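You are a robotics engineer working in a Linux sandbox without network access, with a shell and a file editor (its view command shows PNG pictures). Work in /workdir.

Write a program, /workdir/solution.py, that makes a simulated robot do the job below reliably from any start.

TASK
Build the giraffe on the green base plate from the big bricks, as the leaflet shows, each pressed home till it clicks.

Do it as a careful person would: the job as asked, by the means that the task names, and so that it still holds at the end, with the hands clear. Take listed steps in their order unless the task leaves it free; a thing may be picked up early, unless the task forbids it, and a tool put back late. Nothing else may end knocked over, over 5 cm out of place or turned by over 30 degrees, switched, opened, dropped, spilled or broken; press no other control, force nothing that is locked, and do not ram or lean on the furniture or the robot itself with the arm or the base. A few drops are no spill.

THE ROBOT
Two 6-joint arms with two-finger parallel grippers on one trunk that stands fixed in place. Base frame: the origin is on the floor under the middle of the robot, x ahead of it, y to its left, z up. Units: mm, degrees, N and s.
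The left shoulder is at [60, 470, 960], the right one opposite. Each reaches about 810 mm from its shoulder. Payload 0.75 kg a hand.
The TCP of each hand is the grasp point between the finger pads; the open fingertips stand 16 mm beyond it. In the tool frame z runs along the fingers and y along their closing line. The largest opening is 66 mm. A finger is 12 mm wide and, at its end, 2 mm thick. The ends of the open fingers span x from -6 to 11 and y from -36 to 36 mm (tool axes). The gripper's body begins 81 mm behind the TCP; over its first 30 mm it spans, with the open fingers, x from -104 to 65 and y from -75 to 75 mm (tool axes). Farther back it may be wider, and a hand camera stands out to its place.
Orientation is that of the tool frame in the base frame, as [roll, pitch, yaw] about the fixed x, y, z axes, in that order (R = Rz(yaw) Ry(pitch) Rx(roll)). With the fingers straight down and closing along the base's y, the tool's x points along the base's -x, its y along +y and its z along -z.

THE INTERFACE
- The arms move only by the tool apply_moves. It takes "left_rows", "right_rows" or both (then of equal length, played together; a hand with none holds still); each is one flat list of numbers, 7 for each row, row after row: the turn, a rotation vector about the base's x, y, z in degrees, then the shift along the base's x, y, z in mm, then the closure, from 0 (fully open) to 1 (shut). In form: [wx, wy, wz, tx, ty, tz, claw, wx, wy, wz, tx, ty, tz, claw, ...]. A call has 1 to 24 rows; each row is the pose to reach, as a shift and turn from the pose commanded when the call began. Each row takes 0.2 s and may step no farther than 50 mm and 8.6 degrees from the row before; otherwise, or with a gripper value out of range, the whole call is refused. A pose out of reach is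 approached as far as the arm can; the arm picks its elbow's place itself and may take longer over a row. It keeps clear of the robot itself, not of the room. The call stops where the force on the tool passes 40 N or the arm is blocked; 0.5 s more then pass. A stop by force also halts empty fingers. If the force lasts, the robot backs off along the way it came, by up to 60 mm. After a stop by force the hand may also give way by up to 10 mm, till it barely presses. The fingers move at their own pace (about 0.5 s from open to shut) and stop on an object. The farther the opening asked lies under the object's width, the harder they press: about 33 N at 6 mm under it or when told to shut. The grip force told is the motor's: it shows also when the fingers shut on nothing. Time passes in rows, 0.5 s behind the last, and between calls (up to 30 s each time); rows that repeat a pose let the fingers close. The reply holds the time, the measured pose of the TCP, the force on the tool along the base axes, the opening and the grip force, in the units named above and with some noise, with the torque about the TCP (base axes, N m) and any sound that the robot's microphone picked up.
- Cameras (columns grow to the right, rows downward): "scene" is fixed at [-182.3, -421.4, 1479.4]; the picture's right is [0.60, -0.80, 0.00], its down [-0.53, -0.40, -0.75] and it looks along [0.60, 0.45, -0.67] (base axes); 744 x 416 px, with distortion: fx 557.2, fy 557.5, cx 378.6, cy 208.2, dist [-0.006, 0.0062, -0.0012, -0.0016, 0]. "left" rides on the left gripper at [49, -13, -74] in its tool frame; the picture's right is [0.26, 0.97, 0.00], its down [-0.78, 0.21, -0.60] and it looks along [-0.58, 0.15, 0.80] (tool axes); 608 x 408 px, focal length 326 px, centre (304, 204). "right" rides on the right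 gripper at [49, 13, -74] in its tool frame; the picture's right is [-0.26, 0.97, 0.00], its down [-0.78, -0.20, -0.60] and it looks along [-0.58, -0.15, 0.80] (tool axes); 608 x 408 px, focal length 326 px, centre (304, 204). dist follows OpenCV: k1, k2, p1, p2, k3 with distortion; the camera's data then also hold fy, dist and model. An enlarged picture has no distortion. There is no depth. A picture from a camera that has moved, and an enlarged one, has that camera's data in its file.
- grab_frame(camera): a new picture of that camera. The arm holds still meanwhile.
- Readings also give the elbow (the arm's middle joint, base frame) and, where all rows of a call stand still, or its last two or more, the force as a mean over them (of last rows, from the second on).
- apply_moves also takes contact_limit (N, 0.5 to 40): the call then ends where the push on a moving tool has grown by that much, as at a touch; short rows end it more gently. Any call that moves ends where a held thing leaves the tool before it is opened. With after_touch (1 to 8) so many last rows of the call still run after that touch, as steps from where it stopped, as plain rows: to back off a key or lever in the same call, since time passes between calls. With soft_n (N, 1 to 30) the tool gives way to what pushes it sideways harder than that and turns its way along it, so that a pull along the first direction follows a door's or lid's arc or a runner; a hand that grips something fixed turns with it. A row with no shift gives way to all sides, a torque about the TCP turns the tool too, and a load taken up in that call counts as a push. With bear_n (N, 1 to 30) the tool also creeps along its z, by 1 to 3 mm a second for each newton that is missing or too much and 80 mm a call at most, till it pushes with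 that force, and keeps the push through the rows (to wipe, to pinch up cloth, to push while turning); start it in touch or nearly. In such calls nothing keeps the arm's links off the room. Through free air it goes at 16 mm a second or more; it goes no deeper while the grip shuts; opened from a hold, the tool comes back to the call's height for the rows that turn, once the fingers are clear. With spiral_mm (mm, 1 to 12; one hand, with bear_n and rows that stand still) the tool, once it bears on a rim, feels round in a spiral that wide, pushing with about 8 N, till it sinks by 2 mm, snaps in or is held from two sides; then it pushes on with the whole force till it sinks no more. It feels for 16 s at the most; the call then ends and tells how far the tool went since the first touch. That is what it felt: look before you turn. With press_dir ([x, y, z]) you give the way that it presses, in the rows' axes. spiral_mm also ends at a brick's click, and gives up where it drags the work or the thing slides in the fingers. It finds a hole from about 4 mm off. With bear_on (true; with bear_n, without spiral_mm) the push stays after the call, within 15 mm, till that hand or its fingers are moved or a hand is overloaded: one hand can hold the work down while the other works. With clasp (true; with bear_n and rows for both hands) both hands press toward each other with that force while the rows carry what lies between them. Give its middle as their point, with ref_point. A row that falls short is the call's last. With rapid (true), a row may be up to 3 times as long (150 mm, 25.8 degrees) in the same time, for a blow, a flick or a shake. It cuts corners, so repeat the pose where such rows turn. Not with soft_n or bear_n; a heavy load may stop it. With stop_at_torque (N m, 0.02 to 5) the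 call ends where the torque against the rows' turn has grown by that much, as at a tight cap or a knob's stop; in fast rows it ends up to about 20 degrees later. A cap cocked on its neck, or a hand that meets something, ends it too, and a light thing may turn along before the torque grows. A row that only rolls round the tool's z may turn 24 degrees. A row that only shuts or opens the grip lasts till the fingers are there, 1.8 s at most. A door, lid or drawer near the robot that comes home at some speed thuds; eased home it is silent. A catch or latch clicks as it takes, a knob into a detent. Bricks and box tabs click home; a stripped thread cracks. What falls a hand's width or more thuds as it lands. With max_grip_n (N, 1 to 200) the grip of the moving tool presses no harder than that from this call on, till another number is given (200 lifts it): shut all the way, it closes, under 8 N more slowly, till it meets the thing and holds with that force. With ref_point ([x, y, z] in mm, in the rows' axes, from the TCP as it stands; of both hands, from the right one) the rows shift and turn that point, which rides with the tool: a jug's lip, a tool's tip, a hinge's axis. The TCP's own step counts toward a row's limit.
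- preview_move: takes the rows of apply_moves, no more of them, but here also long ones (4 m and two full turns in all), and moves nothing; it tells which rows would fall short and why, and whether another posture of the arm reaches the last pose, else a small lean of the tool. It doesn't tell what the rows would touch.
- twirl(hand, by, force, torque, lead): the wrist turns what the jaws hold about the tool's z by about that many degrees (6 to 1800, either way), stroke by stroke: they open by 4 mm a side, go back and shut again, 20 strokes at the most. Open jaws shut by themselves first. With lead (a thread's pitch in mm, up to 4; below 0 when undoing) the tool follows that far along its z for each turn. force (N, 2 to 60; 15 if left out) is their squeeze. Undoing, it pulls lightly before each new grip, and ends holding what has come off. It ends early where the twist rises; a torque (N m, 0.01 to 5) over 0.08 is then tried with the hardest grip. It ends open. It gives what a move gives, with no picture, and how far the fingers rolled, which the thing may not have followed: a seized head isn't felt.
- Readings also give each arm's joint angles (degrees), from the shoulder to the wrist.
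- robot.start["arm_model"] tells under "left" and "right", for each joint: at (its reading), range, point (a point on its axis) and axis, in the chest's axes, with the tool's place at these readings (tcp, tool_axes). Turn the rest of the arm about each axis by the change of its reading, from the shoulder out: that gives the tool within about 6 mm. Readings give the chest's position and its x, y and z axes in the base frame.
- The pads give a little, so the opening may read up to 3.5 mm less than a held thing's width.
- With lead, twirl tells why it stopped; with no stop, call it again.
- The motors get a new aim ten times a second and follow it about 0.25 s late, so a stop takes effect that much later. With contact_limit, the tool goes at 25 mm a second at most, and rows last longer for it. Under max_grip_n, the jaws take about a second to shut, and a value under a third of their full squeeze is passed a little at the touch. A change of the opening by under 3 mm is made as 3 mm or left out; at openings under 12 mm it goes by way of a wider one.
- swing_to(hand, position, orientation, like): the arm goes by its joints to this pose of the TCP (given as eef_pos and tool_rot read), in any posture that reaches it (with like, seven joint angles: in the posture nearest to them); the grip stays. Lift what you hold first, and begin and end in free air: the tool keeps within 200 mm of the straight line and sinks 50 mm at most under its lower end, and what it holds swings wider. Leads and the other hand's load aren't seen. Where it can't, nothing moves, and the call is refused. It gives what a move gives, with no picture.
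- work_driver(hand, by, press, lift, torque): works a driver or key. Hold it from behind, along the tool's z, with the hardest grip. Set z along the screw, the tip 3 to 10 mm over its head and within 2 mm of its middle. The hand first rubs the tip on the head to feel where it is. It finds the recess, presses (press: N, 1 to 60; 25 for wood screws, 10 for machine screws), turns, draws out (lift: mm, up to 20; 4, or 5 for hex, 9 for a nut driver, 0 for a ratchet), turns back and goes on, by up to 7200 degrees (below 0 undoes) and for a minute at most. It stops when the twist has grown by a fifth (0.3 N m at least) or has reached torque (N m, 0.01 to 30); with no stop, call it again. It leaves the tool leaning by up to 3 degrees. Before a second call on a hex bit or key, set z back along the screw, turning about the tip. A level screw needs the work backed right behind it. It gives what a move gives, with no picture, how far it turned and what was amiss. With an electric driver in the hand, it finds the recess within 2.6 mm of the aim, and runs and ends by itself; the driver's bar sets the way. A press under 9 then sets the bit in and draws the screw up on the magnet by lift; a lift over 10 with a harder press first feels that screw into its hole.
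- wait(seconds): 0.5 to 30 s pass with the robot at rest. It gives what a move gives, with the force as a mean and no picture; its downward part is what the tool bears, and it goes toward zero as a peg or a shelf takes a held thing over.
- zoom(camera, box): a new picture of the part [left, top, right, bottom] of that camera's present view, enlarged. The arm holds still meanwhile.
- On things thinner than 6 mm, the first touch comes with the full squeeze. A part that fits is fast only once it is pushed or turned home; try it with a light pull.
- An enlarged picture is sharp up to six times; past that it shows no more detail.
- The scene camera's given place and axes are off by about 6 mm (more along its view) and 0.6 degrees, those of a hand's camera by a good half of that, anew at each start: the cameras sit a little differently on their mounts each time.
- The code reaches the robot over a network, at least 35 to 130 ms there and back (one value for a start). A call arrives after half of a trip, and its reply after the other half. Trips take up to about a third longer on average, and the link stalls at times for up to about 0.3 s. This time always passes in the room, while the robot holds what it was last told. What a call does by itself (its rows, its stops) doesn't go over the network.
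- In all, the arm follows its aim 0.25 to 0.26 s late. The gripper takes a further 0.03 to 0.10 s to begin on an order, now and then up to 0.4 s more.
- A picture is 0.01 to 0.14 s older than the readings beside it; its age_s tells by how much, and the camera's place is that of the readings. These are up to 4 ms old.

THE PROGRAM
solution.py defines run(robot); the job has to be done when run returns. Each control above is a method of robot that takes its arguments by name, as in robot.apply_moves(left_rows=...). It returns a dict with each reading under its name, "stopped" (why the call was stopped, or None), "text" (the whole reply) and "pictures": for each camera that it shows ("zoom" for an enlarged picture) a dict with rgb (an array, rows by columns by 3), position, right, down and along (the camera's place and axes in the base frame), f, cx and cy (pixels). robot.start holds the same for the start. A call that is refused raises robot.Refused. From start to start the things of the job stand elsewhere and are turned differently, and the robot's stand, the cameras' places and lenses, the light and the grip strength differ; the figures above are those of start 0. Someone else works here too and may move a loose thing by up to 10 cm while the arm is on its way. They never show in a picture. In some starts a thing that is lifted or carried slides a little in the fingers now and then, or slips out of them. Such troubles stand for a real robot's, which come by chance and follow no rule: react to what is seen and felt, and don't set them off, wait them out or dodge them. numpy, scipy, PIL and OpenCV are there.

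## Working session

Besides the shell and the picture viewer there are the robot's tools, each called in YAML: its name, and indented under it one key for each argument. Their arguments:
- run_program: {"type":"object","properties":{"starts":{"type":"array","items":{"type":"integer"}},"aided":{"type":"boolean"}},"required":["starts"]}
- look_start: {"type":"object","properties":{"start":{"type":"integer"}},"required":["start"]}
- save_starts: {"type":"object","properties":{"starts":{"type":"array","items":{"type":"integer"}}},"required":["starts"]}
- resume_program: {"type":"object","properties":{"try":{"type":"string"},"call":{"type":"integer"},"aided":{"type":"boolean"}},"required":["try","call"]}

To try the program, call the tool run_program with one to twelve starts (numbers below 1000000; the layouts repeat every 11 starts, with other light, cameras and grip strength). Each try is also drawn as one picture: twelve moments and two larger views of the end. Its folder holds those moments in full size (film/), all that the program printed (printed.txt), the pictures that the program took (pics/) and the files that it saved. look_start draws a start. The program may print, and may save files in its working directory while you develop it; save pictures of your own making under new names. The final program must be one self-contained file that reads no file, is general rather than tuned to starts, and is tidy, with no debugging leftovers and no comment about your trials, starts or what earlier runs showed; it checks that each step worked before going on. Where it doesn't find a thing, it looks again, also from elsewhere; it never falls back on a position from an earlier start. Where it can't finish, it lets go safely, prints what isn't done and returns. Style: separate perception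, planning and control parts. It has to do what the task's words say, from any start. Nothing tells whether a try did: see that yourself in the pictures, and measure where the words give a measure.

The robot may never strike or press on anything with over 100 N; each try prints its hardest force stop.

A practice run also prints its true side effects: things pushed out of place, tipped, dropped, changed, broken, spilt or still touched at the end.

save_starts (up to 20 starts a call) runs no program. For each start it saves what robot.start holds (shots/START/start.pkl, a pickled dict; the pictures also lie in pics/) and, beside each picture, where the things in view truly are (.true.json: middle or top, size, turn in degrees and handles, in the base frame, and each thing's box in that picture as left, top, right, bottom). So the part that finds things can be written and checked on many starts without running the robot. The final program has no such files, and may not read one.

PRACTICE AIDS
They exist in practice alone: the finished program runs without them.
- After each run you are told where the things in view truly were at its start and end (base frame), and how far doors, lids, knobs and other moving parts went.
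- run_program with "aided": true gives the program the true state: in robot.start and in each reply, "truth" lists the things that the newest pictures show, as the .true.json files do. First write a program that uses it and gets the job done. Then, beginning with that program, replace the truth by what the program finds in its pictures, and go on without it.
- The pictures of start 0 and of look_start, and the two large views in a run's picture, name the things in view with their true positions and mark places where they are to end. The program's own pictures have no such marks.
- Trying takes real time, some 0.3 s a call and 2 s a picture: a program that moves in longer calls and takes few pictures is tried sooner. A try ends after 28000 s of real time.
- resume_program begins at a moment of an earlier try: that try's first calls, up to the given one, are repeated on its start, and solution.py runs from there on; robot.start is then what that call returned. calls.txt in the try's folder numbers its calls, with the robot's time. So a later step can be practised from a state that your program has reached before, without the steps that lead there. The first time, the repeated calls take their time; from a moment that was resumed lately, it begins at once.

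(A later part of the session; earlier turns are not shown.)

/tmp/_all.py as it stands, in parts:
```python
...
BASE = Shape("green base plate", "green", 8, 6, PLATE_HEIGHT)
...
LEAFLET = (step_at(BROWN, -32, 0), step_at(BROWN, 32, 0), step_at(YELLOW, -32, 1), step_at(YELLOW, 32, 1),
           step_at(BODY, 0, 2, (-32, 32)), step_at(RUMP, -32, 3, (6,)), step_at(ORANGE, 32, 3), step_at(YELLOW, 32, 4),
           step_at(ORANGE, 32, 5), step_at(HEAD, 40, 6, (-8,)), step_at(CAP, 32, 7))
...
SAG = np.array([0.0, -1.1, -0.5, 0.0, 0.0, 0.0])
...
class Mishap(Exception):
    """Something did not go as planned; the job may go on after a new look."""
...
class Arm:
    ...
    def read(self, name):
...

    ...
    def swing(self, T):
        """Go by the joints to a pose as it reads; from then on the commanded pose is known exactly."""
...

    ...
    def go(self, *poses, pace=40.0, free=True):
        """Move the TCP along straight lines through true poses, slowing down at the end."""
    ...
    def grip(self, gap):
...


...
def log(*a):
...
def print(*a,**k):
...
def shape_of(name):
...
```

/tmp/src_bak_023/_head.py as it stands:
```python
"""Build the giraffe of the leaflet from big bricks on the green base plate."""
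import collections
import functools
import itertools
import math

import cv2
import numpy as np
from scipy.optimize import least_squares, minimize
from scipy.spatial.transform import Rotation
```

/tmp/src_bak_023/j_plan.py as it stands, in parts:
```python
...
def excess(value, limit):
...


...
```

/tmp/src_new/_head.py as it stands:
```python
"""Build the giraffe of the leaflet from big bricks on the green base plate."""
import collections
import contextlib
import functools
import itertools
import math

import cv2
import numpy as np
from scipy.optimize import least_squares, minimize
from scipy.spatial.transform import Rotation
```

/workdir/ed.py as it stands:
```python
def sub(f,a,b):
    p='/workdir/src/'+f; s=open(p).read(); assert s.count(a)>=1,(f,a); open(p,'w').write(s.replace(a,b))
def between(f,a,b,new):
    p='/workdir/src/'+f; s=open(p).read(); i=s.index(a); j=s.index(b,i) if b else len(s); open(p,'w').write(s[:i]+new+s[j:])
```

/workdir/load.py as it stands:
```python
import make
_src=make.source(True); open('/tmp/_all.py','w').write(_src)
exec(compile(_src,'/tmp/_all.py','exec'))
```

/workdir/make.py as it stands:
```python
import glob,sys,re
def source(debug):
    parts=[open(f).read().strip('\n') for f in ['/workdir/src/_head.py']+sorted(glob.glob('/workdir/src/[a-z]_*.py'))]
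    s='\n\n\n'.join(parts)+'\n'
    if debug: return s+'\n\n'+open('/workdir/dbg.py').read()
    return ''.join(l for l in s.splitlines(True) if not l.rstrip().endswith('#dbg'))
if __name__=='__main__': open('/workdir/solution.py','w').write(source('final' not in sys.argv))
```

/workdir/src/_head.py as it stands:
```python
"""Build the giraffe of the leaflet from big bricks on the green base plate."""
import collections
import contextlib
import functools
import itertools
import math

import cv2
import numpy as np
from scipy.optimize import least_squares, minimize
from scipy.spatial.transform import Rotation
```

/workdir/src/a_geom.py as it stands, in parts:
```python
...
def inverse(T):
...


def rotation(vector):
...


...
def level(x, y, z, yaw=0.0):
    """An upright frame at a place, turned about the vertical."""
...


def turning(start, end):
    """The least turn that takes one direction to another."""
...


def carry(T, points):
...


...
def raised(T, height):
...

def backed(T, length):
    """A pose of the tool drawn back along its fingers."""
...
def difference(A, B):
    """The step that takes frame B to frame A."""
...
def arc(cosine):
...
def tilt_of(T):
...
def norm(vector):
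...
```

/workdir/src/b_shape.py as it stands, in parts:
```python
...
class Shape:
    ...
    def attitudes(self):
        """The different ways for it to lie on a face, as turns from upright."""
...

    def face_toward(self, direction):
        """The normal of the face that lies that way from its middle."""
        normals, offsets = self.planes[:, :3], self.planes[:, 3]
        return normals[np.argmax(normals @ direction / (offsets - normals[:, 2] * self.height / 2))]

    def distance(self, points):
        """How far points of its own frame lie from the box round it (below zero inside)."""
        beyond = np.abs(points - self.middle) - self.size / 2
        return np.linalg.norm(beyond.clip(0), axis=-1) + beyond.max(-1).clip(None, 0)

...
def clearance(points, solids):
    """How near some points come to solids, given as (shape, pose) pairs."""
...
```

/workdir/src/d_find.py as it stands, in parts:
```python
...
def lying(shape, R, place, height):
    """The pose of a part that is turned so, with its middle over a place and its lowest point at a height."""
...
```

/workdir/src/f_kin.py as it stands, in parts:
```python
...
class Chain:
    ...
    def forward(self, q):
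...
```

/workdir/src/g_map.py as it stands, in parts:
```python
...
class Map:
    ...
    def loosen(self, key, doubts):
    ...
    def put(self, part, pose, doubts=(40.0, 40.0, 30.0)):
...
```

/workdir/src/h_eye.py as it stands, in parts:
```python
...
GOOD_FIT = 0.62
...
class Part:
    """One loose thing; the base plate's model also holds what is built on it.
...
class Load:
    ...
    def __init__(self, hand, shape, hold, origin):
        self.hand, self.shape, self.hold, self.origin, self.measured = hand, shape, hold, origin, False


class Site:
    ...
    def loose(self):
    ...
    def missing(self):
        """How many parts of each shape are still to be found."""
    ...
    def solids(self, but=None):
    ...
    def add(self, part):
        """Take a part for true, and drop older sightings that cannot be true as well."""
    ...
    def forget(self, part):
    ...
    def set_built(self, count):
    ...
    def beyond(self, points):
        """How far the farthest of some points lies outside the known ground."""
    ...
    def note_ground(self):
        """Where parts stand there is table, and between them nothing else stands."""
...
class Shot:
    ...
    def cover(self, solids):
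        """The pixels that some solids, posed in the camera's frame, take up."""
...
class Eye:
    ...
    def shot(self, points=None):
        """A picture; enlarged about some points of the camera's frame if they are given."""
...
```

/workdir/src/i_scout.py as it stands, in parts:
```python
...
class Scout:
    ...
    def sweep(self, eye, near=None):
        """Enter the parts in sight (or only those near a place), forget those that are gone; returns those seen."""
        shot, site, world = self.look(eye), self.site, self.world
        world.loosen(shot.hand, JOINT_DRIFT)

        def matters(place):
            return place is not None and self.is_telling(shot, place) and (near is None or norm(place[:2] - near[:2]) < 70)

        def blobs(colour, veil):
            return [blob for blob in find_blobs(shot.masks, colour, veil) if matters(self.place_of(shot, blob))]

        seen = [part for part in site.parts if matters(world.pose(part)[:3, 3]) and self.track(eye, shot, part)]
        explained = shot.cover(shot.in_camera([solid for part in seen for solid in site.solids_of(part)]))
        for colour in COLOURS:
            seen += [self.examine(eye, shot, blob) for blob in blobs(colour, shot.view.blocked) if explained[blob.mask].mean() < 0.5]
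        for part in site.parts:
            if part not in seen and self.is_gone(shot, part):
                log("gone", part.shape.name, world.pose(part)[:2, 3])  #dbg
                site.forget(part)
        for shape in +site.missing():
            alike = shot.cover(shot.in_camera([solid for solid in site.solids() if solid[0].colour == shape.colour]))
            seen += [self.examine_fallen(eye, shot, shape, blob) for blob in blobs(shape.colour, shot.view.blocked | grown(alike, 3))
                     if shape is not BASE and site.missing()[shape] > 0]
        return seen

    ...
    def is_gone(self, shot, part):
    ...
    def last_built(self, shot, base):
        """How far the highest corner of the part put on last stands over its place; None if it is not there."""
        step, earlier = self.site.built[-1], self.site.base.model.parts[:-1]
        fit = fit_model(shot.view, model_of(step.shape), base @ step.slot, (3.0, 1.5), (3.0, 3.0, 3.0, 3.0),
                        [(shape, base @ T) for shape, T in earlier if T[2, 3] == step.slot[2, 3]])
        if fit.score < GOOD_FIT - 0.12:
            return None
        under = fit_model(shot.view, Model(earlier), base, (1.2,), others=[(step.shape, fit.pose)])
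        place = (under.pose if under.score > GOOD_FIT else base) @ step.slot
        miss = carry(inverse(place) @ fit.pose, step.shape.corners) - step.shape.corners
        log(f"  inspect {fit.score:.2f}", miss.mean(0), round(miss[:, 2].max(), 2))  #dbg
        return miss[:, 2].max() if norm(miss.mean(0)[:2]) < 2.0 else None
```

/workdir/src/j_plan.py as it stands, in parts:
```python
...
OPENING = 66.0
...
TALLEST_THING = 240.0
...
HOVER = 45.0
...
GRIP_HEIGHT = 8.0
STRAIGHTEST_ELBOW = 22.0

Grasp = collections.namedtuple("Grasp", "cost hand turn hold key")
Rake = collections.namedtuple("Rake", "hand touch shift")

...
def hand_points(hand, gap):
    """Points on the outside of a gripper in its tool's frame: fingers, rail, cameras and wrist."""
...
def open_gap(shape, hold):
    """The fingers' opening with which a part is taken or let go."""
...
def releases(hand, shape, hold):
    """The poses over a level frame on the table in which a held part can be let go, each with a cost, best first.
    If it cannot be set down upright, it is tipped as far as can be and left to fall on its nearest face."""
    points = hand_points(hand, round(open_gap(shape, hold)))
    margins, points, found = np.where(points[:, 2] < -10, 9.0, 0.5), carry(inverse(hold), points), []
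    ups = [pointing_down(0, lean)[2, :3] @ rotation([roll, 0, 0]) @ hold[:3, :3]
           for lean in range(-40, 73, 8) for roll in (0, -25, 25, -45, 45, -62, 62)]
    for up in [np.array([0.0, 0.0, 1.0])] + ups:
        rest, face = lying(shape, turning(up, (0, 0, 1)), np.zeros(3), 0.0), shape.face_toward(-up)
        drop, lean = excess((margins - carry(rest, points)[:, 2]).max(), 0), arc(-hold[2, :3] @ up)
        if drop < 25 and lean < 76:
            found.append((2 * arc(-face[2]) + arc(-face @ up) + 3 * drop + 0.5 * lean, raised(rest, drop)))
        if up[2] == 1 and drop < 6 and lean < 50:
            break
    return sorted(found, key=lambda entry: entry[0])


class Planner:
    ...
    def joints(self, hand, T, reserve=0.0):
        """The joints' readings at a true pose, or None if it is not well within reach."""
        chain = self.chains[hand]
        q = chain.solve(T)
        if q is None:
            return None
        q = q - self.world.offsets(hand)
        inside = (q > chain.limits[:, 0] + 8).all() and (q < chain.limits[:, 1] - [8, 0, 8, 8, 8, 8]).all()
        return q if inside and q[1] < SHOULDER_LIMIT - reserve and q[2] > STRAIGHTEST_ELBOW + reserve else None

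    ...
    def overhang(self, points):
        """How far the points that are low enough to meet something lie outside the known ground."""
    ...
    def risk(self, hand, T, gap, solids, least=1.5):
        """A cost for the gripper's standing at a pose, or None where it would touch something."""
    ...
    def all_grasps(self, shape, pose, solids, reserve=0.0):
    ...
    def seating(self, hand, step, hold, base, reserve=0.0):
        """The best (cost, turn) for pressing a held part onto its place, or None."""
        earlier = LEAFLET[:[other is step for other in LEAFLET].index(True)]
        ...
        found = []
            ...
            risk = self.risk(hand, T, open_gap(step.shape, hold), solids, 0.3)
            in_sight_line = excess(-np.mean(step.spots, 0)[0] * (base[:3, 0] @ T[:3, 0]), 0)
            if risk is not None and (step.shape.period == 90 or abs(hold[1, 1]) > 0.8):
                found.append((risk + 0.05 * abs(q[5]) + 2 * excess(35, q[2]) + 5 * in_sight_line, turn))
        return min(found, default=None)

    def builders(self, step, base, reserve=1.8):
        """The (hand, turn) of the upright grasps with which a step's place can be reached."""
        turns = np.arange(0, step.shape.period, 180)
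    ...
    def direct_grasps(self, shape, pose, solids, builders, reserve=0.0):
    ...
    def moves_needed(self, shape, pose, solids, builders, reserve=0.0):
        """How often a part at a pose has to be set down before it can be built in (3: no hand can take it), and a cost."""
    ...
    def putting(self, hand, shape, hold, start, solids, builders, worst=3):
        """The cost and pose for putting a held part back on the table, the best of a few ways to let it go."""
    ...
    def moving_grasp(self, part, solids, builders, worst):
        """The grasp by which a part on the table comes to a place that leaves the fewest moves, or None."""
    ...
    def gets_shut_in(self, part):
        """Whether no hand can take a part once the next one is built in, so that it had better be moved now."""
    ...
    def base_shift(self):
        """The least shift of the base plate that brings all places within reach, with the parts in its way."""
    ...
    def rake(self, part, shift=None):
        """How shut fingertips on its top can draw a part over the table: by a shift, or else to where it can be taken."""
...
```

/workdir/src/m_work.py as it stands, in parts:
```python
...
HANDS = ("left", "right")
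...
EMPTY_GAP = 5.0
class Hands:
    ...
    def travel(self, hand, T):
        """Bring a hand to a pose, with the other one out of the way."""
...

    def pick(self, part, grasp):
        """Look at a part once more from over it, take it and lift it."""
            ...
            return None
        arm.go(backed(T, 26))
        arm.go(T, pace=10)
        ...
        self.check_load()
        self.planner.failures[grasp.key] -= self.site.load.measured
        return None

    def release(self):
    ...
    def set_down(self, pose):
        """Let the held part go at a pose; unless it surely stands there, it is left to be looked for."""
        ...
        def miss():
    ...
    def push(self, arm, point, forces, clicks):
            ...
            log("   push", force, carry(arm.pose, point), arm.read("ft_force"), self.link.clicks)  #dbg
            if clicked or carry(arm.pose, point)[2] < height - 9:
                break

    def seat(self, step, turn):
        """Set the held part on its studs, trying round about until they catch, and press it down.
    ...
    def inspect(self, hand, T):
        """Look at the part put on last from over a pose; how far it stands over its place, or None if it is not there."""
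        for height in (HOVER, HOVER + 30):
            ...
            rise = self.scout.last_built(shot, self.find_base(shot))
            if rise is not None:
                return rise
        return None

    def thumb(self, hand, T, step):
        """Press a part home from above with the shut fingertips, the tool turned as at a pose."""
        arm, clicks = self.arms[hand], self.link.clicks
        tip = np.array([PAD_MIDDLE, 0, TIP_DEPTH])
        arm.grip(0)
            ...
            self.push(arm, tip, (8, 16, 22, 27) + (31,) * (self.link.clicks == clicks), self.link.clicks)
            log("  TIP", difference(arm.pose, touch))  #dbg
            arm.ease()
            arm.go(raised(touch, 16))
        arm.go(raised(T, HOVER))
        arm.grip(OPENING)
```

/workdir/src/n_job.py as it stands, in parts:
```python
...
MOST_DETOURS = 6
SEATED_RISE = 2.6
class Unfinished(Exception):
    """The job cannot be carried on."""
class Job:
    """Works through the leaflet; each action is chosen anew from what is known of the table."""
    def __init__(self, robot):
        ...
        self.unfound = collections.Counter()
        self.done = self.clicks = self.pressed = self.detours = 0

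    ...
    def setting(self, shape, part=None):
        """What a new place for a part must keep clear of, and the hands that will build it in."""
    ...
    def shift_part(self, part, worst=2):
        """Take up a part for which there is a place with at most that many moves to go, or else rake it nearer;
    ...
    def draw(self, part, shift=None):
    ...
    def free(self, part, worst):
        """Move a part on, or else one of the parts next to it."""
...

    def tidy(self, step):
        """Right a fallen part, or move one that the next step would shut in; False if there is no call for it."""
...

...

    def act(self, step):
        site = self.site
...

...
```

```bash
cd /workdir && cat > /tmp/e4.py <<'E'
import sys; sys.path.insert(0,'/workdir')
from ed import *
f='n_job.py'
between(f,'    def tidy(self','    def act(self','''    def prepare(self, chosen):
        """Do the first thing that has to come before the next step: right a fallen part, bring the base plate within reach,
        or move a part that would be shut in. False if there is nothing to do."""
        site, planner = self.site, self.planner
        if any(part.fallen is not None and self.shift_part(part) for part in site.loose):
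            return True
        shift, in_way = planner.base_shift()
        if shift.any():
            if not any(self.shift_part(part) for part in in_way) and not self.draw(site.base, shift):
                raise Unfinished("the base plate is out of reach")
            return True
        moved = self.detours < MOST_DETOURS and any(
            part is not chosen and planner.gets_shut_in(part) and self.shift_part(part) for part in site.loose)
        self.detours += moved
        return moved

    def fetch(self, step):
        """With empty hands: take up the handiest part for this step, unless something has to be done first."""
        site, planner = self.site, self.planner
        builders = planner.builders(step, self.world.pose(site.base))
        needs = {part: planner.moves_needed(part.shape, self.world.pose(part), site.solids(but=part), builders)
                 if part.fallen is None else (4, 0.0) for part in site.loose if part.shape is step.shape}
        chosen = min(needs, key=needs.get)
        if self.prepare(chosen):
            return
        if not builders:
            raise Unfinished("the base plate is out of reach")
        if needs[chosen][0]:
            self.free(chosen, needs[chosen][0] - 1)
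        else:
            grasps = planner.direct_grasps(step.shape, self.world.pose(chosen), site.solids(but=chosen), builders)
            self.hands.pick(chosen, min(grasps, key=lambda grasp: grasp.cost))

    def deliver(self, step):
        """With a part in hand: build it in if that is due and can be done, or else put it down at a better place."""
        load, planner = self.site.load, self.planner
        due = load.shape is step.shape and load.measured and load.tries < 2 and not planner.base_shift()[0].any()
        seating = planner.seating(load.hand, step, load.hold, self.world.pose(self.site.base)) if due else None
        if not seating:
            self.put_down()
            return
        self.clicks = self.hands.link.clicks
        try:
            self.hands.seat(step, seating.turn)
        except Mishap:
            if self.hands.link.clicks == self.clicks:
                load.tries += 1
                planner.failures[seating.key] += 1
                raise
        self.site.set_built(len(self.site.built) + 1)
        self.hands.release()

    def put_down(self):
        load = self.site.load
        here = self.hands.arms[load.hand].pose[:3, 3]
        pose = self.planner.putting(load.hand, load.shape, load.hold, here, *self.setting(load.shape))[1]
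        pose = load.origin if pose is None else pose
        self.planner.tried_places.append(pose[:3, 3])
        self.hands.set_down(pose)

    def settle(self, step):
        """See that a part that was put on has clicked and sits flat; press it again if not, and at last take it for loose."""
        hand, felt = self.hands.busy or HANDS[0], math.inf
        stance = self.planner.stance(step, hand, self.hands.arms[hand].pose)
        if stance is None:
            raise Unfinished("the base plate is out of reach")
        for presses in range(3):
            seen, clicked = self.hands.inspect(*stance), self.hands.link.clicks > self.clicks
            if clicked and min(seen, felt) < SEATED_RISE or presses == 2 and max(seen, felt) < 0.7 * SEATED_RISE:
                log("BUILT", step.shape.name, self.hands.link.clicks - self.clicks)  #dbg
                self.done += 1
                return
            if presses == 2 or seen == math.inf and not clicked:
                break
            felt = self.hands.thumb(*stance, step)
        self.site.set_built(self.done)
        part = Part(step.shape, raised(self.world.pose(self.site.base) @ step.slot, 3))
        self.world.put(part, part.fallen)
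        self.site.add(part)
        raise Mishap(f"the {step.shape.name} has not gone home")

''')
sub(f,'self.done = self.clicks = self.pressed = self.detours = 0','self.done = self.clicks = self.detours = 0')
sub('h_eye.py','''        self.hand, self.shape, self.hold, self.origin, self.measured = hand, shape, hold, origin, False
''','''        self.hand, self.shape, self.hold, self.origin = hand, shape, hold, origin
        self.measured, self.tries = False, 0
''')
f='j_plan.py'
sub(f,'Rake = collections','Seating = collections.namedtuple("Seating", "cost turn key")\nRake = collections')
sub(f,'"""The best (cost, turn) for pressing a held part onto its place, or None."""','"""The best way of pressing a held part onto its place, or None. An overhang toward the camera would hide the place."""')
between(f,'            in_sight_line =','        return min(found, default=None)','''            if risk is not None and (step.shape.period == 90 or abs(hold[1, 1]) > 0.8):
                camera_side = base[:3, :2].T @ T[:3, 0]
                key, hiding = (hand, len(earlier), *camera_side.round()), excess(-np.mean(step.spots, 0)[0] * camera_side[0], 0)
                cost = risk + 0.05 * abs(q[5]) + 2 * excess(35, q[2]) + 5 * hiding + 60 * self.failures[key]
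                found.append(Seating(cost, turn, key))
''')
f='i_scout.py'
sub(f,'''        """How far the highest corner of the part put on last stands over its place; None if it is not there."""''','''        """How far the highest corner of the part put on last stands over its place; infinite if it is not there."""''')
sub(f,'''        if fit.score < GOOD_FIT - 0.12:
            return None''','''        if fit.score < GOOD_FIT - 0.12:
            return math.inf''')
sub(f,'norm(miss.mean(0)[:2]) < 2.0 else None','norm(miss.mean(0)[:2]) < 2.0 else math.inf')
sub(f,'''        for part in site.parts:
            if part not in seen and self.is_gone(shot, part):
                log("gone", part.shape.name, world.pose(part)[:2, 3])  #dbg
                site.forget(part)
''','')
sub(f,'''        explained = shot.cover(''','''        for part in site.parts:
            if part not in seen and self.is_gone(shot, part):
                log("gone", part.shape.name, world.pose(part)[:2, 3])  #dbg
                site.forget(part)
        explained = shot.cover(''')
f='m_work.py'
sub(f,'''how far it stands over its place, or None if it is not there."""''','''how far it stands over its place, infinite if it is not there."""''')
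sub(f,'''            if rise is not None:
                return rise
        return None
''','''            if rise < math.inf:
                break
        return rise
''')
sub(f,'''            if clicked or carry(arm.pose, point)[2] < height - 9:''','''            if clicked or carry(arm.pose, point)[2] < height - 9 or norm(arm.read("ft_force")) > 33:''')
sub(f,'''        """Press a part home from above with the shut fingertips, the tool turned as at a pose."""
        arm, clicks = self.arms[hand], self.link.clicks
''','''        """Press a part home from above with the shut fingertips, the tool turned as at a pose;
        returns how far from its due height the top was felt."""
        arm, clicks, felt = self.arms[hand], self.link.clicks, 0.0
''')
sub(f,'''            log("  TIP", difference(arm.pose, touch))  #dbg
''','''            log("  TIP", difference(arm.pose, touch))  #dbg
            felt = max(felt, abs(arm.pose[2, 3] - touch[2, 3]))
''')
sub(f,'''        arm.go(raised(T, HOVER))
        arm.grip(OPENING)''','''        arm.go(raised(T, HOVER))
        arm.grip(OPENING)
        return felt

    def recover(self):
        """After a mishap: get the working hand into free air, and note if it has lost its part."""
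        if not self.busy:
            return
        arm, site = self.arms[self.busy], self.site
        with contextlib.suppress(Mishap):
            arm.go(raised(arm.pose, 30 * (arm.pose[2, 3] < self.world.table + TALLEST_THING)), pace=15, free=False)
        if site.load and arm.gap < EMPTY_GAP:
            site.load, site.last_loss = None, arm.pose[:3, 3]
        with contextlib.suppress(Mishap):
            arm.swing(arm.chain.forward(arm.joints + SAG))
        with contextlib.suppress(Mishap):
            arm.grip(0 if site.load else OPENING)''')
between(f,'    def pick(self','        arm.go(backed(T, 26))','''    def approach(self, part, grasp):
        """Bring the open hand over a part and look at it; returns the pose for taking it, or None if that will not do."""
        arm, world, gap = self.arms[grasp.hand], self.world, open_gap(part.shape, grasp.hold)
        arm.claw, T = 1 - gap / OPENING, world.pose(part) @ inverse(grasp.hold)
        for _ in range(3):
            self.travel(grasp.hand, backed(T, HOVER + 8))
            world.loosen(part, [1.5, 1.5, 2.0])
            if part not in self.scout.sweep(self.eyes[grasp.hand], world.pose(part)[:3, 3]):
                self.site.forget(part)
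                return None
            T = world.pose(part) @ inverse(grasp.hold)
            if norm(difference(backed(T, HOVER + 8), arm.pose)) < 9:
                break
        return None if self.planner.risk(grasp.hand, T, gap, self.site.solids(but=part), 0.5) is None else T

    def pick(self, part, grasp):
        """Take a part and lift it; a grasp that does not work out is thought less of from then on."""
        arm, world, gap = self.arms[grasp.hand], self.world, open_gap(part.shape, grasp.hold)
        self.planner.failures[grasp.key] += 1
        log("PICK", part.shape.name, grasp.hand, world.pose(part)[:2, 3], "cost", round(grasp.cost), "lean", grasp.key[-1], "FALLEN" * (part.fallen is not None))  #dbg
        T = self.approach(part, grasp)
        if T is None:
            return
''')
sub(f,'''        self.planner.failures[grasp.key] -= self.site.load.measured
        return None
''','''        self.planner.failures[grasp.key] -= self.site.load.measured
''')
E
python /tmp/e4.py && python make.py && python -c "import solution" && grep -n "\.width(\|nudge(" src/*.py
```

```text
src/a_geom.py:38:def nudge(T, step):
src/c_fit.py:206:        pose = nudge(pose, step)
src/d_find.py:87:        return (outside(silhouette(view, carry(back @ nudge(guess, x @ free), shape.hull)), blob.rim) + 0.5) / scale
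src/d_find.py:95:    return outline_at(view, camera, shape, blob, nudge(guess, state @ free))
src/g_map.py:49:        return nudge(self.mounts[hand], self.mean[self.slots[hand][6:]])
src/g_map.py:63:            camera = self.chains[hand].forward(joints + x[1:7]) @ nudge(self.mounts[hand], x[7:13])
src/i_scout.py:208:            guess = nudge(load.hold, np.array([x, 0, z, 0, turn, 0]))
src/k_arm.py:129:            way += [nudge(last, step * (i + 1) / count) for i in range(count)]
src/k_arm.py:132:            way.insert(-1, nudge(last, -0.3 * step / count))
```

```bash
cd /workdir && ls shots | head -30 && ls shots/0 shots/0/pics && cat > sim0.py <<'E'
# a planner-only stand-in built from true places
import pickle,json,glob,time
exec(open('load.py').read())
def mk(n):
    S=pickle.load(open(f'/workdir/shots/{n}/start.pkl','rb'))
    class R: start=S; Refused=Exception
    job=Job(R); W=job.world; W.mean[0]=726.
    things={}
    for f in glob.glob(f'/workdir/shots/{n}/**/*.true.json',recursive=True):
        d=json.load(open(f)); d=d['things'] if isinstance(d,dict) else d
        for t in d: things[t['name'],tuple(t['centre'])]=t
    for t in things.values():
        sh=shape_of(t['name'])
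        if sh is None: continue
        p=job.site.base if sh is BASE else Part(sh)
        W.put(p,level(*t['centre'][:2],0,t['yaw']+180*sh.sloped)); job.site.add(p)
    job.site.note_ground()
    if W.pose(job.site.base)[0,0]<0: W.mean[W.slots[job.site.base][2]]+=180
    return job
E
python - <<'E'
exec(open('/workdir/sim0.py').read())
for n in range(11):
    j=mk(n); print(n,len(j.site.parts),j.site.missing()==collections.Counter(), [ (p.shape.name[:8]) for p in j.site.loose if j.planner.gets_shut_in(p)], j.planner.base_shift()[0])
E
```

```text
0
1
10
11
12
13
14
15
16
17
18
19
2
3
4
5
6
7
8
9
shots/0:
pics
start.pkl

shots/0/pics:
000_left.json
000_left.png
000_left.true.json
000_right.json
000_right.png
000_right.true.json
000_scene.json
000_scene.png
000_scene.true.json
0 12 True [] [0. 0. 0.]
1 12 True [] [0. 0. 0.]
2 12 True [] [0. 0. 0.]
3 12 True [] [-10.22  12.31  -0.  ]
4 12 True [] [0. 0. 0.]
5 12 True [] [-60.87 -19.78  -0.  ]
6 12 True [] [0. 0. 0.]
7 12 True [] [0. 0. 0.]
8 12 True ['orange s', 'yellow 2'] [0. 0. 0.]
9 12 True [] [-26.74  29.75  -0.  ]
10 12 True [] [-20.92  24.21  -0.  ]
```

```bash
cd /workdir && cat > t33.py <<'E'
exec(open('/workdir/sim0.py').read())
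import sys
rs=np.random.RandomState(int(sys.argv[1]))
for it in range(22):
    n=it%11; j=mk(n); W=j.world; P=j.planner; site=j.site
    k=rs.randint(11); 
    for s in LEAFLET[:k]: site.forget(next(p for p in site.loose if p.shape is s.shape))
    site.set_built(k); sh=LEAFLET[k].shape; site.forget(next(p for p in site.loose if p.shape is sh))
    A=sh.attitudes(); A=[R for R in A if R[2,2]<0.9]; R=A[rs.randint(len(A))]
    while 1:
        xy=rs.uniform(site.footprints.min(0),site.footprints.max(0))
        pose=lying(sh,rotation([0,0,rs.uniform(0,360)])@R,np.r_[xy,0],W.table)
        if site.beyond(pose[None,:3,3])<0 and clearance(carry(pose,sh.points),site.solids())>3: break
    part=Part(sh,pose); W.put(part,pose); site.add(part)
    t=time.time(); g=P.moving_grasp(part,*j.setting(sh,part),2); t1=time.time()-t
    msg=f'{n} step {k} {sh.name} tilt {tilt_of(pose):.0f} at {xy.round()} {t1:.1f}s '
    if g is None:
        t=time.time(); r=P.rake(part); print(msg,'NO GRASP',len(P.all_grasps(sh,pose,site.solids(but=part))),'rake',r and r.shift,'%.1fs'%(time.time()-t)); continue
    site.forget(part); c,p=P.putting(g.hand,sh,g.hold,pose[:3,3],*j.setting(sh))
    T=p@inverse(g.hold); f=sh.face_toward(-p[2,:3])
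    print(msg,g.hand,'lean',g.key[-1],'cost %.0f'%g.cost,'| put %.0f'%c,'tilt %.0f'%tilt_of(p),'falls to %.0f'%arc(-f[2]),'lean %.0f'%(180-tilt_of(T)),'roll %.0f'%(90-arc(T[2,1])),'drop %.0f'%(carry(p,sh.hull)[:,2].min()-W.table),'over %.0f'%P.overhang(carry(T,hand_points(g.hand,46))),P.joints(g.hand,T).round())
E
python t33.py 0 > /tmp/o0 2>&1 & python t33.py 1 > /tmp/o1 2>&1; wait; cat /tmp/o0 /tmp/o1
```

```text
0 step 5 orange sloped brick tilt 90 at [409.  67.] 5.2s  left lean 0 cost 52 | put 88 tilt 50 falls to 0 lean 40 roll 0 drop 0 over -3 [35. 53. 77. 41. 69. 52.]
1 step 5 orange sloped brick tilt 90 at [342. 190.] 6.0s  left lean 0 cost 0 | put 73 tilt 50 falls to 0 lean 40 roll 0 drop 0 over -1 [43. 61. 60.  0. 99. -0.]
2 step 8 orange 2x2 brick tilt 180 at [ 573. -121.] 1.9s  right lean 20 cost 77 | put 310 tilt 120 falls to 90 lean 40 roll 0 drop 0 over 46 [43. 63. 54. 40. 77. 61.]
3 step 3 yellow 2x2 brick tilt 90 at [ 539. -144.] 3.1s  right lean 0 cost 0 | put 125 tilt 46 falls to 0 lean 46 roll 44 drop 0 over 51 [ 57.  47.  92.  96.  18. -36.]
4 step 9 yellow 2x3 brick tilt 90 at [570. 130.] 5.8s  left lean -40 cost 49 | put 39 tilt 0 falls to 0 lean 50 roll 0 drop 0 over 15 [  20.   46.  100.  103.   31. -134.]
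5 step 3 yellow 2x2 brick tilt 90 at [430.  31.] 2.1s  left lean 0 cost 0 | put 93 tilt 46 falls to 0 lean 46 roll -44 drop 0 over 19 [ 51.  64.  56.  55.  50. -15.]
6 step 4 yellow 2x6 brick tilt 180 at [353. -30.] 4.5s  left lean -30 cost 30 | put 137 tilt 77 falls to 0 lean 74 roll -8 drop 0 over -5 [  36.   63.   69.   80.   77. -123.]
7 step 5 orange sloped brick tilt 90 at [319. -41.] 3.6s  left lean 0 cost 18 | put 106 tilt 58 falls to 0 lean 40 roll -21 drop 0 over -4 [28. 50. 83. 42. 67. 16.]
8 step 5 orange sloped brick tilt 90 at [534. 242.] 2.8s  left lean 0 cost 0 | put 71 tilt 46 falls to 0 lean 46 roll -44 drop 0 over 39 [ 11.  48.  90.  64.  50. -21.]
9 step 3 yellow 2x2 brick tilt 90 at [365.  39.] 5.9s  right lean -30 cost 30 | put 44 tilt 12 falls to 0 lean 48 roll 0 drop 0 over 41 [  52.   50.   89.   89.   28. -117.]
10 step 3 yellow 2x2 brick tilt 90 at [277. 142.] 3.1s  left lean 0 cost 0 | put 74 tilt 50 falls to 0 lean 40 roll 0 drop 0 over 23 [57. 60. 60.  0. 99. -0.]
0 step 1 brown 2x2 brick tilt 90 at [ 384. -171.] 7.6s  right lean 0 cost 0 | put 80 tilt 46 falls to 0 lean 46 roll 44 drop 0 over 43 [ 31.  54.  78.  46.  72. -30.]
1 step 10 brown 2x2 plate tilt 90 at [453. -73.] 2.5s  right lean 0 cost 0 | put 86 tilt 46 falls to 0 lean 46 roll 44 drop 0 over -9 [ 42.  53.  80.  61.  52. -15.]
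2 step 10 brown 2x2 plate tilt 180 at [508. -18.] 3.1s  right lean -40 cost 45 | put 210 tilt 74 falls to 0 lean 67 roll 11 drop 13 over 51 [  37.   63.   70.   73.   74. -118.]
3 step 0 brown 2x2 brick tilt 90 at [496. 259.] 10.6s  left lean 0 cost 11 | put 93 tilt 46 falls to 0 lean 46 roll -44 drop 0 over 25 [  36.   63.   57.  -26.   98. -133.]
4 step 0 brown 2x2 brick tilt 90 at [415. 225.] 5.2s  left lean 0 cost 0 | put 82 tilt 46 falls to 0 lean 46 roll 44 drop 0 over 36 [  37.   32.  134. -141.   34.   89.]
5 step 8 orange 2x2 brick tilt 180 at [532. 191.] 2.5s  left lean -10 cost 10 | put 276 tilt 114 falls to 90 lean 56 roll 0 drop 0 over 37 [  40.   57.   77.   71.   59. -125.]
6 step 6 orange 2x2 brick tilt 180 at [440. -26.] 6.7s  left lean -30 cost 30 | put 228 tilt 94 falls to 90 lean 56 roll 0 drop 0 over -44 [  35.   57.   77.   71.   59. -125.]
7 step 4 yellow 2x6 brick tilt 90 at [547. 156.] 9.6s  left lean -10 cost 10 | put 59 tilt 16 falls to 0 lean 64 roll 0 drop 0 over -5 [  47.   47.  107. -119.   48.  154.]
8 step 1 brown 2x2 brick tilt 180 at [486.   4.] 7.8s  left lean -30 cost 30 | put 228 tilt 94 falls to 90 lean 56 roll 0 drop 0 over 21 [  40.   48.  100.  112.   37. -143.]
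9 step 6 orange 2x2 brick tilt 90 at [411. 221.] 8.2s  left lean 0 cost 0 | put 75 tilt 46 falls to 0 lean 46 roll 44 drop 0 over 30 [ 52.  42. 106. -70.  48.  34.]
10 step 3 yellow 2x2 brick tilt 180 at [421. 225.] 3.7s  left lean -30 cost 30 | put 225 tilt 94 falls to 90 lean 56 roll 0 drop 0 over -18 [ 57.  55.  83. -52.  78. 140.]
0 step 5 orange sloped brick tilt 180 at [351. 141.] 5.9s  left lean 20 cost 20 | put 238 tilt 120 falls to 90 lean 40 roll 0 drop 0 over -22 [44. 62. 58. 14. 97. 20.]
1 step 10 brown 2x2 plate tilt 90 at [ 401. -151.] 2.1s  right lean -30 cost 30 | put 62 tilt 12 falls to 0 lean 48 roll 0 drop 0 over 29 [  47.   46.  100.  101.   29. -132.]
2 step 9 yellow 2x3 brick tilt 90 at [ 541. -109.] 3.6s  right lean -10 cost 10 | put 130 tilt 25 falls to 0 lean 60 roll 14 drop 0 over 48 [  38.   62.   67.   65.   72. -109.]
3 step 0 brown 2x2 brick tilt 90 at [506.   9.] 5.8s  left lean -20 cost 20 | put 105 tilt 46 falls to 0 lean 46 roll -44 drop 0 over 38 [ 22.  50.  85.  62.  51. -18.]
4 step 8 orange 2x2 brick tilt 180 at [359.  93.] 14.0s  left lean -10 cost 10 | put 247 tilt 111 falls to 90 lean 60 roll -14 drop 0 over 41 [  51.   43.  117.  157.   41. -155.]
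5 step 9 yellow 2x3 brick tilt 90 at [ 458. -215.] 9.8s  right lean 0 cost 0 | put 72 tilt 46 falls to 0 lean 46 roll -44 drop 0 over 52 [ 49.  43. 102. -68.  49.  30.]
6 step 4 yellow 2x6 brick tilt 90 at [420. 325.] 8.5s  left lean 0 cost 0 | put 76 tilt 28 falls to 0 lean 62 roll 62 drop 0 over 45 [  37.   37.  132. -143.   53.   82.]
7 step 7 yellow 2x2 brick tilt 180 at [462. -74.] 5.2s  right lean -30 cost 30 | put 252 tilt 102 falls to 90 lean 48 roll 0 drop 0 over 45 [62. 64. 57.  0. 11. -0.]
8 step 7 yellow 2x2 brick tilt 180 at [438. 290.] 8.6s  left lean -10 cost 10 | put 242 tilt 114 falls to 90 lean 56 roll 0 drop 0 over 43 [  11.   40.  125.  125.   46. -165.]
9 step 1 brown 2x2 brick tilt 90 at [406. 158.] 6.3s  left lean 0 cost 0 | put 76 tilt 46 falls to 0 lean 46 roll 44 drop 0 over 33 [ 54.  41. 107. -80.  41.  55.]
10 step 4 yellow 2x6 brick tilt 180 at [486. 173.] 1.8s  left lean -40 cost 40 | put 110 tilt 67 falls to 0 lean 74 roll 8 drop 0 over 18 [  53.   48.  109. -117.   62.  151.]
0 step 9 yellow 2x3 brick tilt 180 at [389.  71.] 6.9s  left lean -40 cost 40 | put 154 tilt 67 falls to 0 lean 74 roll -8 drop 15 over 14 [  30.   49.  109.  118.   62. -152.]
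1 step 0 brown 2x2 brick tilt 90 at [452.  69.] 5.3s  left lean 0 cost 0 | put 71 tilt 34 falls to 0 lean 56 roll 0 drop 0 over 13 [  55.   47.  101. -113.   37.  144.]
2 step 8 orange 2x2 brick tilt 180 at [584. 137.] 4.6s  left lean -10 cost 10 | put 245 tilt 111 falls to 90 lean 60 roll -14 drop 0 over 16 [  29.   46.  108.  154.   36. -152.]
3 step 3 yellow 2x2 brick tilt 180 at [533. 134.] 6.8s  left lean -30 cost 30 | put 225 tilt 102 falls to 90 lean 48 roll 0 drop 0 over 38 [  27.   45.   98.   97.   29. -128.]
4 step 5 orange sloped brick tilt 90 at [561. 101.] 2.2s  left lean 10 cost 25 | put 94 tilt 51 falls to 0 lean 53 roll -16 drop 0 over 26 [  21.   44.  106.  141.   26. -136.]
5 step 6 orange 2x2 brick tilt 90 at [ 501. -156.] 5.1s  right lean 0 cost 0 | put 78 tilt 46 falls to 0 lean 46 roll -44 drop 0 over -17 [ 47.  61.  62. -49.  71.  39.]
6 step 0 brown 2x2 brick tilt 90 at [359. 282.] 4.3s  left lean 10 cost 10 | put 65 tilt 40 falls to 0 lean 40 roll 0 drop 0 over -2 [31. 47. 89. -0. 84. -0.]
7 step 6 orange 2x2 brick tilt 180 at [430. 302.] 13.5s  left lean -10 cost 10 | put 242 tilt 114 falls to 90 lean 56 roll 0 drop 0 over 40 [ 49.  42. 116. -81.  57. 153.]
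8 step 10 brown 2x2 plate tilt 180 at [498. 276.] 3.0s  left lean -40 cost 40 | put 139 tilt 77 falls to 0 lean 67 roll -23 drop 9 over 41 [  11.   43.  126.  146.   58. -148.]
9 step 3 yellow 2x2 brick tilt 90 at [320. 101.] 7.3s  left lean 0 cost 0 | put 73 tilt 46 falls to 0 lean 46 roll -44 drop 0 over 48 [ 35.  42. 105.  69.  48. -33.]
10 step 9 yellow 2x3 brick tilt 90 at [535. -11.] 2.0s  right lean -30 cost 72 | put 99 tilt 45 falls to 0 lean 45 roll 45 drop 0 over 30 [ 43.  43.  98.  68.  46. -34.]
```

```bash
cd /workdir && cat > /tmp/e5.py <<'E'
import sys; sys.path.insert(0,'/workdir')
from ed import *
between('b_shape.py','    def face_toward','    def distance','''    def face_toward(self, direction):
        """The normal of the face that lies that way from its middle, and how near the next face comes to that (0 to 1)."""
        normals, offsets = self.planes[:, :3], self.planes[:, 3]
        nearness = normals @ direction / (offsets - normals[:, 2] * self.height / 2)
        second, first = np.argsort(nearness)[-2:]
        return normals[first], nearness[second] / nearness[first]

''')
between('j_plan.py','        rest, face = lying(','        if up[2] == 1','''        rest, (face, doubt) = lying(shape, turning(up, (0, 0, 1)), np.zeros(3), 0.0), shape.face_toward(-up)
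        drop, lean = excess((margins - carry(rest, points)[:, 2]).max(), 0), arc(-hold[2, :3] @ up)
        if drop < 25 and lean < 76:
            cost = 2 * arc(-face[2]) + 100 * doubt ** 2 + 0.3 * arc(-face @ up) + 3 * drop + 0.5 * lean + 30 * abs(hold[1, :3] @ up)
            found.append((cost, raised(rest, drop)))
''')
sub('j_plan.py','''        return q if inside and q[1]''','''        return q if inside and q[4] > STRAIGHTEST_WRIST and q[1]''')
sub('j_plan.py','STRAIGHTEST_ELBOW = 22.0\n','STRAIGHTEST_ELBOW = 22.0\nSTRAIGHTEST_WRIST = 15.0\n')
E
python /tmp/e5.py; sed -i 's/f=sh.face_toward(-p\[2,:3\])/f=sh.face_toward(-p[2,:3])[0]/' t33.py; python t33.py 0 > /tmp/o0 2>&1 & python t33.py 1 > /tmp/o1 2>&1; wait; cat /tmp/o0 /tmp/o1 | cut -c1-170
```

```text
0 step 5 orange sloped brick tilt 90 at [409.  67.] 4.5s  left lean 40 cost 64 | put 89 tilt 45 falls to 0 lean 45 roll -45 drop 0 over 3 [ 33.  39. 108.  73.  45. -43.]
1 step 5 orange sloped brick tilt 90 at [342. 190.] 6.0s  left lean 10 cost 20 | put 61 tilt 40 falls to 0 lean 40 roll 0 drop 0 over -2 [43. 61. 61.  0. 98. -0.]
2 step 8 orange 2x2 brick tilt 180 at [ 573. -121.] 1.3s  right lean 30 cost 99 | put 322 tilt 110 falls to 90 lean 40 roll 0 drop 0 over 46 [43. 63. 54. 40. 78. 62.]
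3 step 3 yellow 2x2 brick tilt 90 at [ 539. -144.] 3.2s  right lean -10 cost 35 | put 104 tilt 32 falls to 0 lean 48 roll 0 drop 0 over 49 [  53.   48.   92.   91.   28. 
4 step 9 yellow 2x3 brick tilt 90 at [570. 130.] 4.6s  left lean 30 cost 36 | put 52 tilt 20 falls to 0 lean 40 roll 0 drop 0 over 23 [19. 47. 88. 62. 38. 74.]
5 step 3 yellow 2x2 brick tilt 90 at [430.  31.] 2.0s  left lean -10 cost 16 | put 76 tilt 32 falls to 0 lean 48 roll 0 drop 0 over 40 [ 54.  61.  63.  63.  31. -88.]
6 step 4 yellow 2x6 brick tilt 180 at [353. -30.] 5.6s  left lean -30 cost 30 | put 156 tilt 77 falls to 0 lean 74 roll -8 drop 0 over -5 [  36.   63.   69.   80.   77. -
7 step 5 orange sloped brick tilt 90 at [319. -41.] 4.0s  left lean 0 cost 18 | put 125 tilt 50 falls to 0 lean 40 roll 0 drop 0 over 9 [29. 58. 67. 28. 86. 37.]
8 step 5 orange sloped brick tilt 90 at [534. 242.] 4.9s  left lean -20 cost 20 | put 42 tilt 22 falls to 0 lean 48 roll 0 drop 0 over 1 [  16.   43.  107.  107.   31. -1
9 step 3 yellow 2x2 brick tilt 90 at [365.  39.] 6.7s  right lean -20 cost 20 | put 44 tilt 22 falls to 0 lean 48 roll 0 drop 0 over 40 [  52.   49.   89.   88.   28. -11
10 step 3 yellow 2x2 brick tilt 90 at [277. 142.] 3.2s  left lean 10 cost 26 | put 62 tilt 40 falls to 0 lean 40 roll 0 drop 0 over 23 [57. 60. 60.  0. 99. -0.]
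0 step 1 brown 2x2 brick tilt 90 at [ 384. -171.] 7.4s  right lean 0 cost 9 | put 66 tilt 34 falls to 0 lean 56 roll 0 drop 0 over 42 [ 61.  48. 101. -78.  57. 141.]
1 step 10 brown 2x2 plate tilt 90 at [453. -73.] 2.7s  right lean 0 cost 0 | put 60 tilt 42 falls to 0 lean 48 roll 0 drop 0 over 29 [  47.   45.  100.  100.   29. -131.]
2 step 10 brown 2x2 plate tilt 180 at [508. -18.] 3.2s  right lean -40 cost 45 | put 213 tilt 74 falls to 0 lean 67 roll 11 drop 13 over 51 [  37.   63.   70.   73.   74.
3 step 0 brown 2x2 brick tilt 90 at [496. 259.] 10.8s  left lean 0 cost 11 | put 119 tilt 46 falls to 0 lean 46 roll -44 drop 0 over 25 [  36.   63.   57.  -26.   98. -13
4 step 0 brown 2x2 brick tilt 90 at [415. 225.] 5.4s  left lean 0 cost 0 | put 108 tilt 46 falls to 0 lean 46 roll 44 drop 0 over 36 [  37.   32.  134. -141.   34.   89.]
5 step 8 orange 2x2 brick tilt 180 at [532. 191.] 2.6s  left lean -30 cost 30 | put 254 tilt 94 falls to 90 lean 56 roll 0 drop 0 over 37 [  39.   57.   77.   71.   59. -
6 step 6 orange 2x2 brick tilt 180 at [440. -26.] 7.5s  left lean -30 cost 30 | put 226 tilt 94 falls to 90 lean 56 roll 0 drop 0 over -44 [  35.   57.   77.   71.   59. 
7 step 4 yellow 2x6 brick tilt 90 at [547. 156.] 9.7s  left lean 0 cost 0 | put 51 tilt 42 falls to 0 lean 48 roll 0 drop 0 over -33 [ 43.  38. 103. -90.  30. 121.]
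8 step 1 brown 2x2 brick tilt 180 at [486.   4.] 4.7s  left lean -30 cost 30 | put 226 tilt 94 falls to 90 lean 56 roll 0 drop 0 over 21 [  40.   48.  100.  112.   37. -1
9 step 6 orange 2x2 brick tilt 90 at [411. 221.] 8.9s  left lean -10 cost 10 | put 55 tilt 24 falls to 0 lean 56 roll 0 drop 0 over 41 [ 56.  46. 104. -79.  57. 144.]
10 step 3 yellow 2x2 brick tilt 180 at [421. 225.] 2.4s  left lean -30 cost 30 | put 224 tilt 94 falls to 90 lean 56 roll 0 drop 0 over -18 [ 57.  55.  83. -52.  78. 140.
0 step 5 orange sloped brick tilt 180 at [351. 141.] 8.0s  left lean -20 cost 33 | put 253 tilt 104 falls to 90 lean 56 roll 0 drop 6 over 48 [  34.   39.  127.  125.   4
1 step 10 brown 2x2 plate tilt 90 at [ 401. -151.] 2.6s  right lean 0 cost 0 | put 66 tilt 42 falls to 0 lean 48 roll 0 drop 0 over 29 [  47.   45.  100.  100.   29. -131
2 step 9 yellow 2x3 brick tilt 90 at [ 541. -109.] 3.4s  right lean -10 cost 10 | put 117 tilt 40 falls to 0 lean 40 roll 0 drop 0 over 39 [  44.   64.   50.   39.   80. 
3 step 0 brown 2x2 brick tilt 90 at [506.   9.] 6.4s  left lean 20 cost 20 | put 120 tilt 47 falls to 0 lean 47 roll 43 drop 0 over 49 [ 54.  51.  83. -62.  55.   9.]
4 step 8 orange 2x2 brick tilt 180 at [359.  93.] 15.7s  left lean -10 cost 10 | put 278 tilt 111 falls to 90 lean 60 roll -14 drop 0 over 41 [  51.   43.  117.  157.   4
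5 step 9 yellow 2x3 brick tilt 90 at [ 458. -215.] 9.5s  right lean 30 cost 40 | put 41 tilt 28 falls to 0 lean 32 roll 0 drop 0 over 43 [28. 61. 56. 13. 93. 21.]
6 step 4 yellow 2x6 brick tilt 90 at [420. 325.] 5.6s  left lean 0 cost 0 | put 48 tilt 50 falls to 0 lean 40 roll 0 drop 0 over 35 [ 24.  55.  62.  -0. 104.  -0.]
7 step 7 yellow 2x2 brick tilt 180 at [462. -74.] 5.1s  right lean -30 cost 30 | put 262 tilt 102 falls to 90 lean 48 roll 0 drop 0 over 51 [  51.   58.   70.   60.   56.
8 step 7 yellow 2x2 brick tilt 180 at [438. 290.] 11.0s  left lean -30 cost 30 | put 220 tilt 94 falls to 90 lean 56 roll 0 drop 0 over 43 [  11.   40.  125.  125.   46. 
9 step 1 brown 2x2 brick tilt 90 at [406. 158.] 5.9s  left lean 30 cost 30 | put 46 tilt 28 falls to 0 lean 32 roll 0 drop 0 over 10 [35. 61. 55.  0. 96. -0.]
10 step 4 yellow 2x6 brick tilt 180 at [486. 173.] 1.6s  left lean -10 cost 36 | put 262 tilt 96 falls to 90 lean 74 roll 8 drop 0 over 8 [  52.   49.  107. -117.   61.  
0 step 9 yellow 2x3 brick tilt 180 at [389.  71.] 6.4s  left lean -30 cost 40 | put 218 tilt 94 falls to 90 lean 56 roll 0 drop 0 over -6 [  36.   44.  111.  119.   40. -
1 step 0 brown 2x2 brick tilt 90 at [452.  69.] 4.8s  left lean 0 cost 0 | put 64 tilt 34 falls to 0 lean 56 roll 0 drop 0 over 13 [  55.   47.  101. -113.   37.  144.]
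2 step 8 orange 2x2 brick tilt 180 at [584. 137.] 5.0s  left lean -30 cost 30 | put 224 tilt 94 falls to 90 lean 56 roll 0 drop 0 over 28 [  18.   48.  100.  113.   37. -
3 step 3 yellow 2x2 brick tilt 180 at [533. 134.] 6.0s  left lean -30 cost 30 | put 226 tilt 94 falls to 90 lean 56 roll 0 drop 0 over 48 [  20.   53.   86.   74.   58. -
4 step 5 orange sloped brick tilt 90 at [561. 101.] 2.4s  left lean 10 cost 25 | put 109 tilt 43 falls to 0 lean 60 roll -14 drop 4 over 30 [  22.   46.  108.  155.   36.
5 step 6 orange 2x2 brick tilt 90 at [ 501. -156.] 4.4s  right lean -10 cost 11 | put 57 tilt 32 falls to 0 lean 48 roll 0 drop 0 over 25 [  43.   43.  104. -102.   30.  
6 step 0 brown 2x2 brick tilt 90 at [359. 282.] 6.2s  left lean 20 cost 25 | put 47 tilt 30 falls to 0 lean 40 roll 0 drop 0 over -2 [31. 47. 89. -0. 84. -0.]
7 step 6 orange 2x2 brick tilt 180 at [430. 302.] 10.3s  left lean -30 cost 30 | put 220 tilt 94 falls to 90 lean 56 roll 0 drop 0 over 40 [ 49.  42. 115. -81.  57. 153.]
8 step 10 brown 2x2 plate tilt 180 at [498. 276.] 3.0s  left lean -40 cost 51 | put 150 tilt 70 falls to 0 lean 72 roll -18 drop 18 over 49 [  13.   45.  128.  154.   66.
9 step 3 yellow 2x2 brick tilt 90 at [320. 101.] 8.0s  left lean -30 cost 30 | put 40 tilt 12 falls to 0 lean 48 roll 0 drop 0 over 48 [  35.   43.  105.   72.   50. -137
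10 step 9 yellow 2x3 brick tilt 90 at [535. -11.] 1.7s  right lean -30 cost 72 | put 101 tilt 45 falls to 0 lean 45 roll 45 drop 0 over 30 [ 43.  43.  98.  68.  46. -34.]
```

```bash
cd /workdir && python make.py && python -c "import solution"
```

```text
(no output)
```

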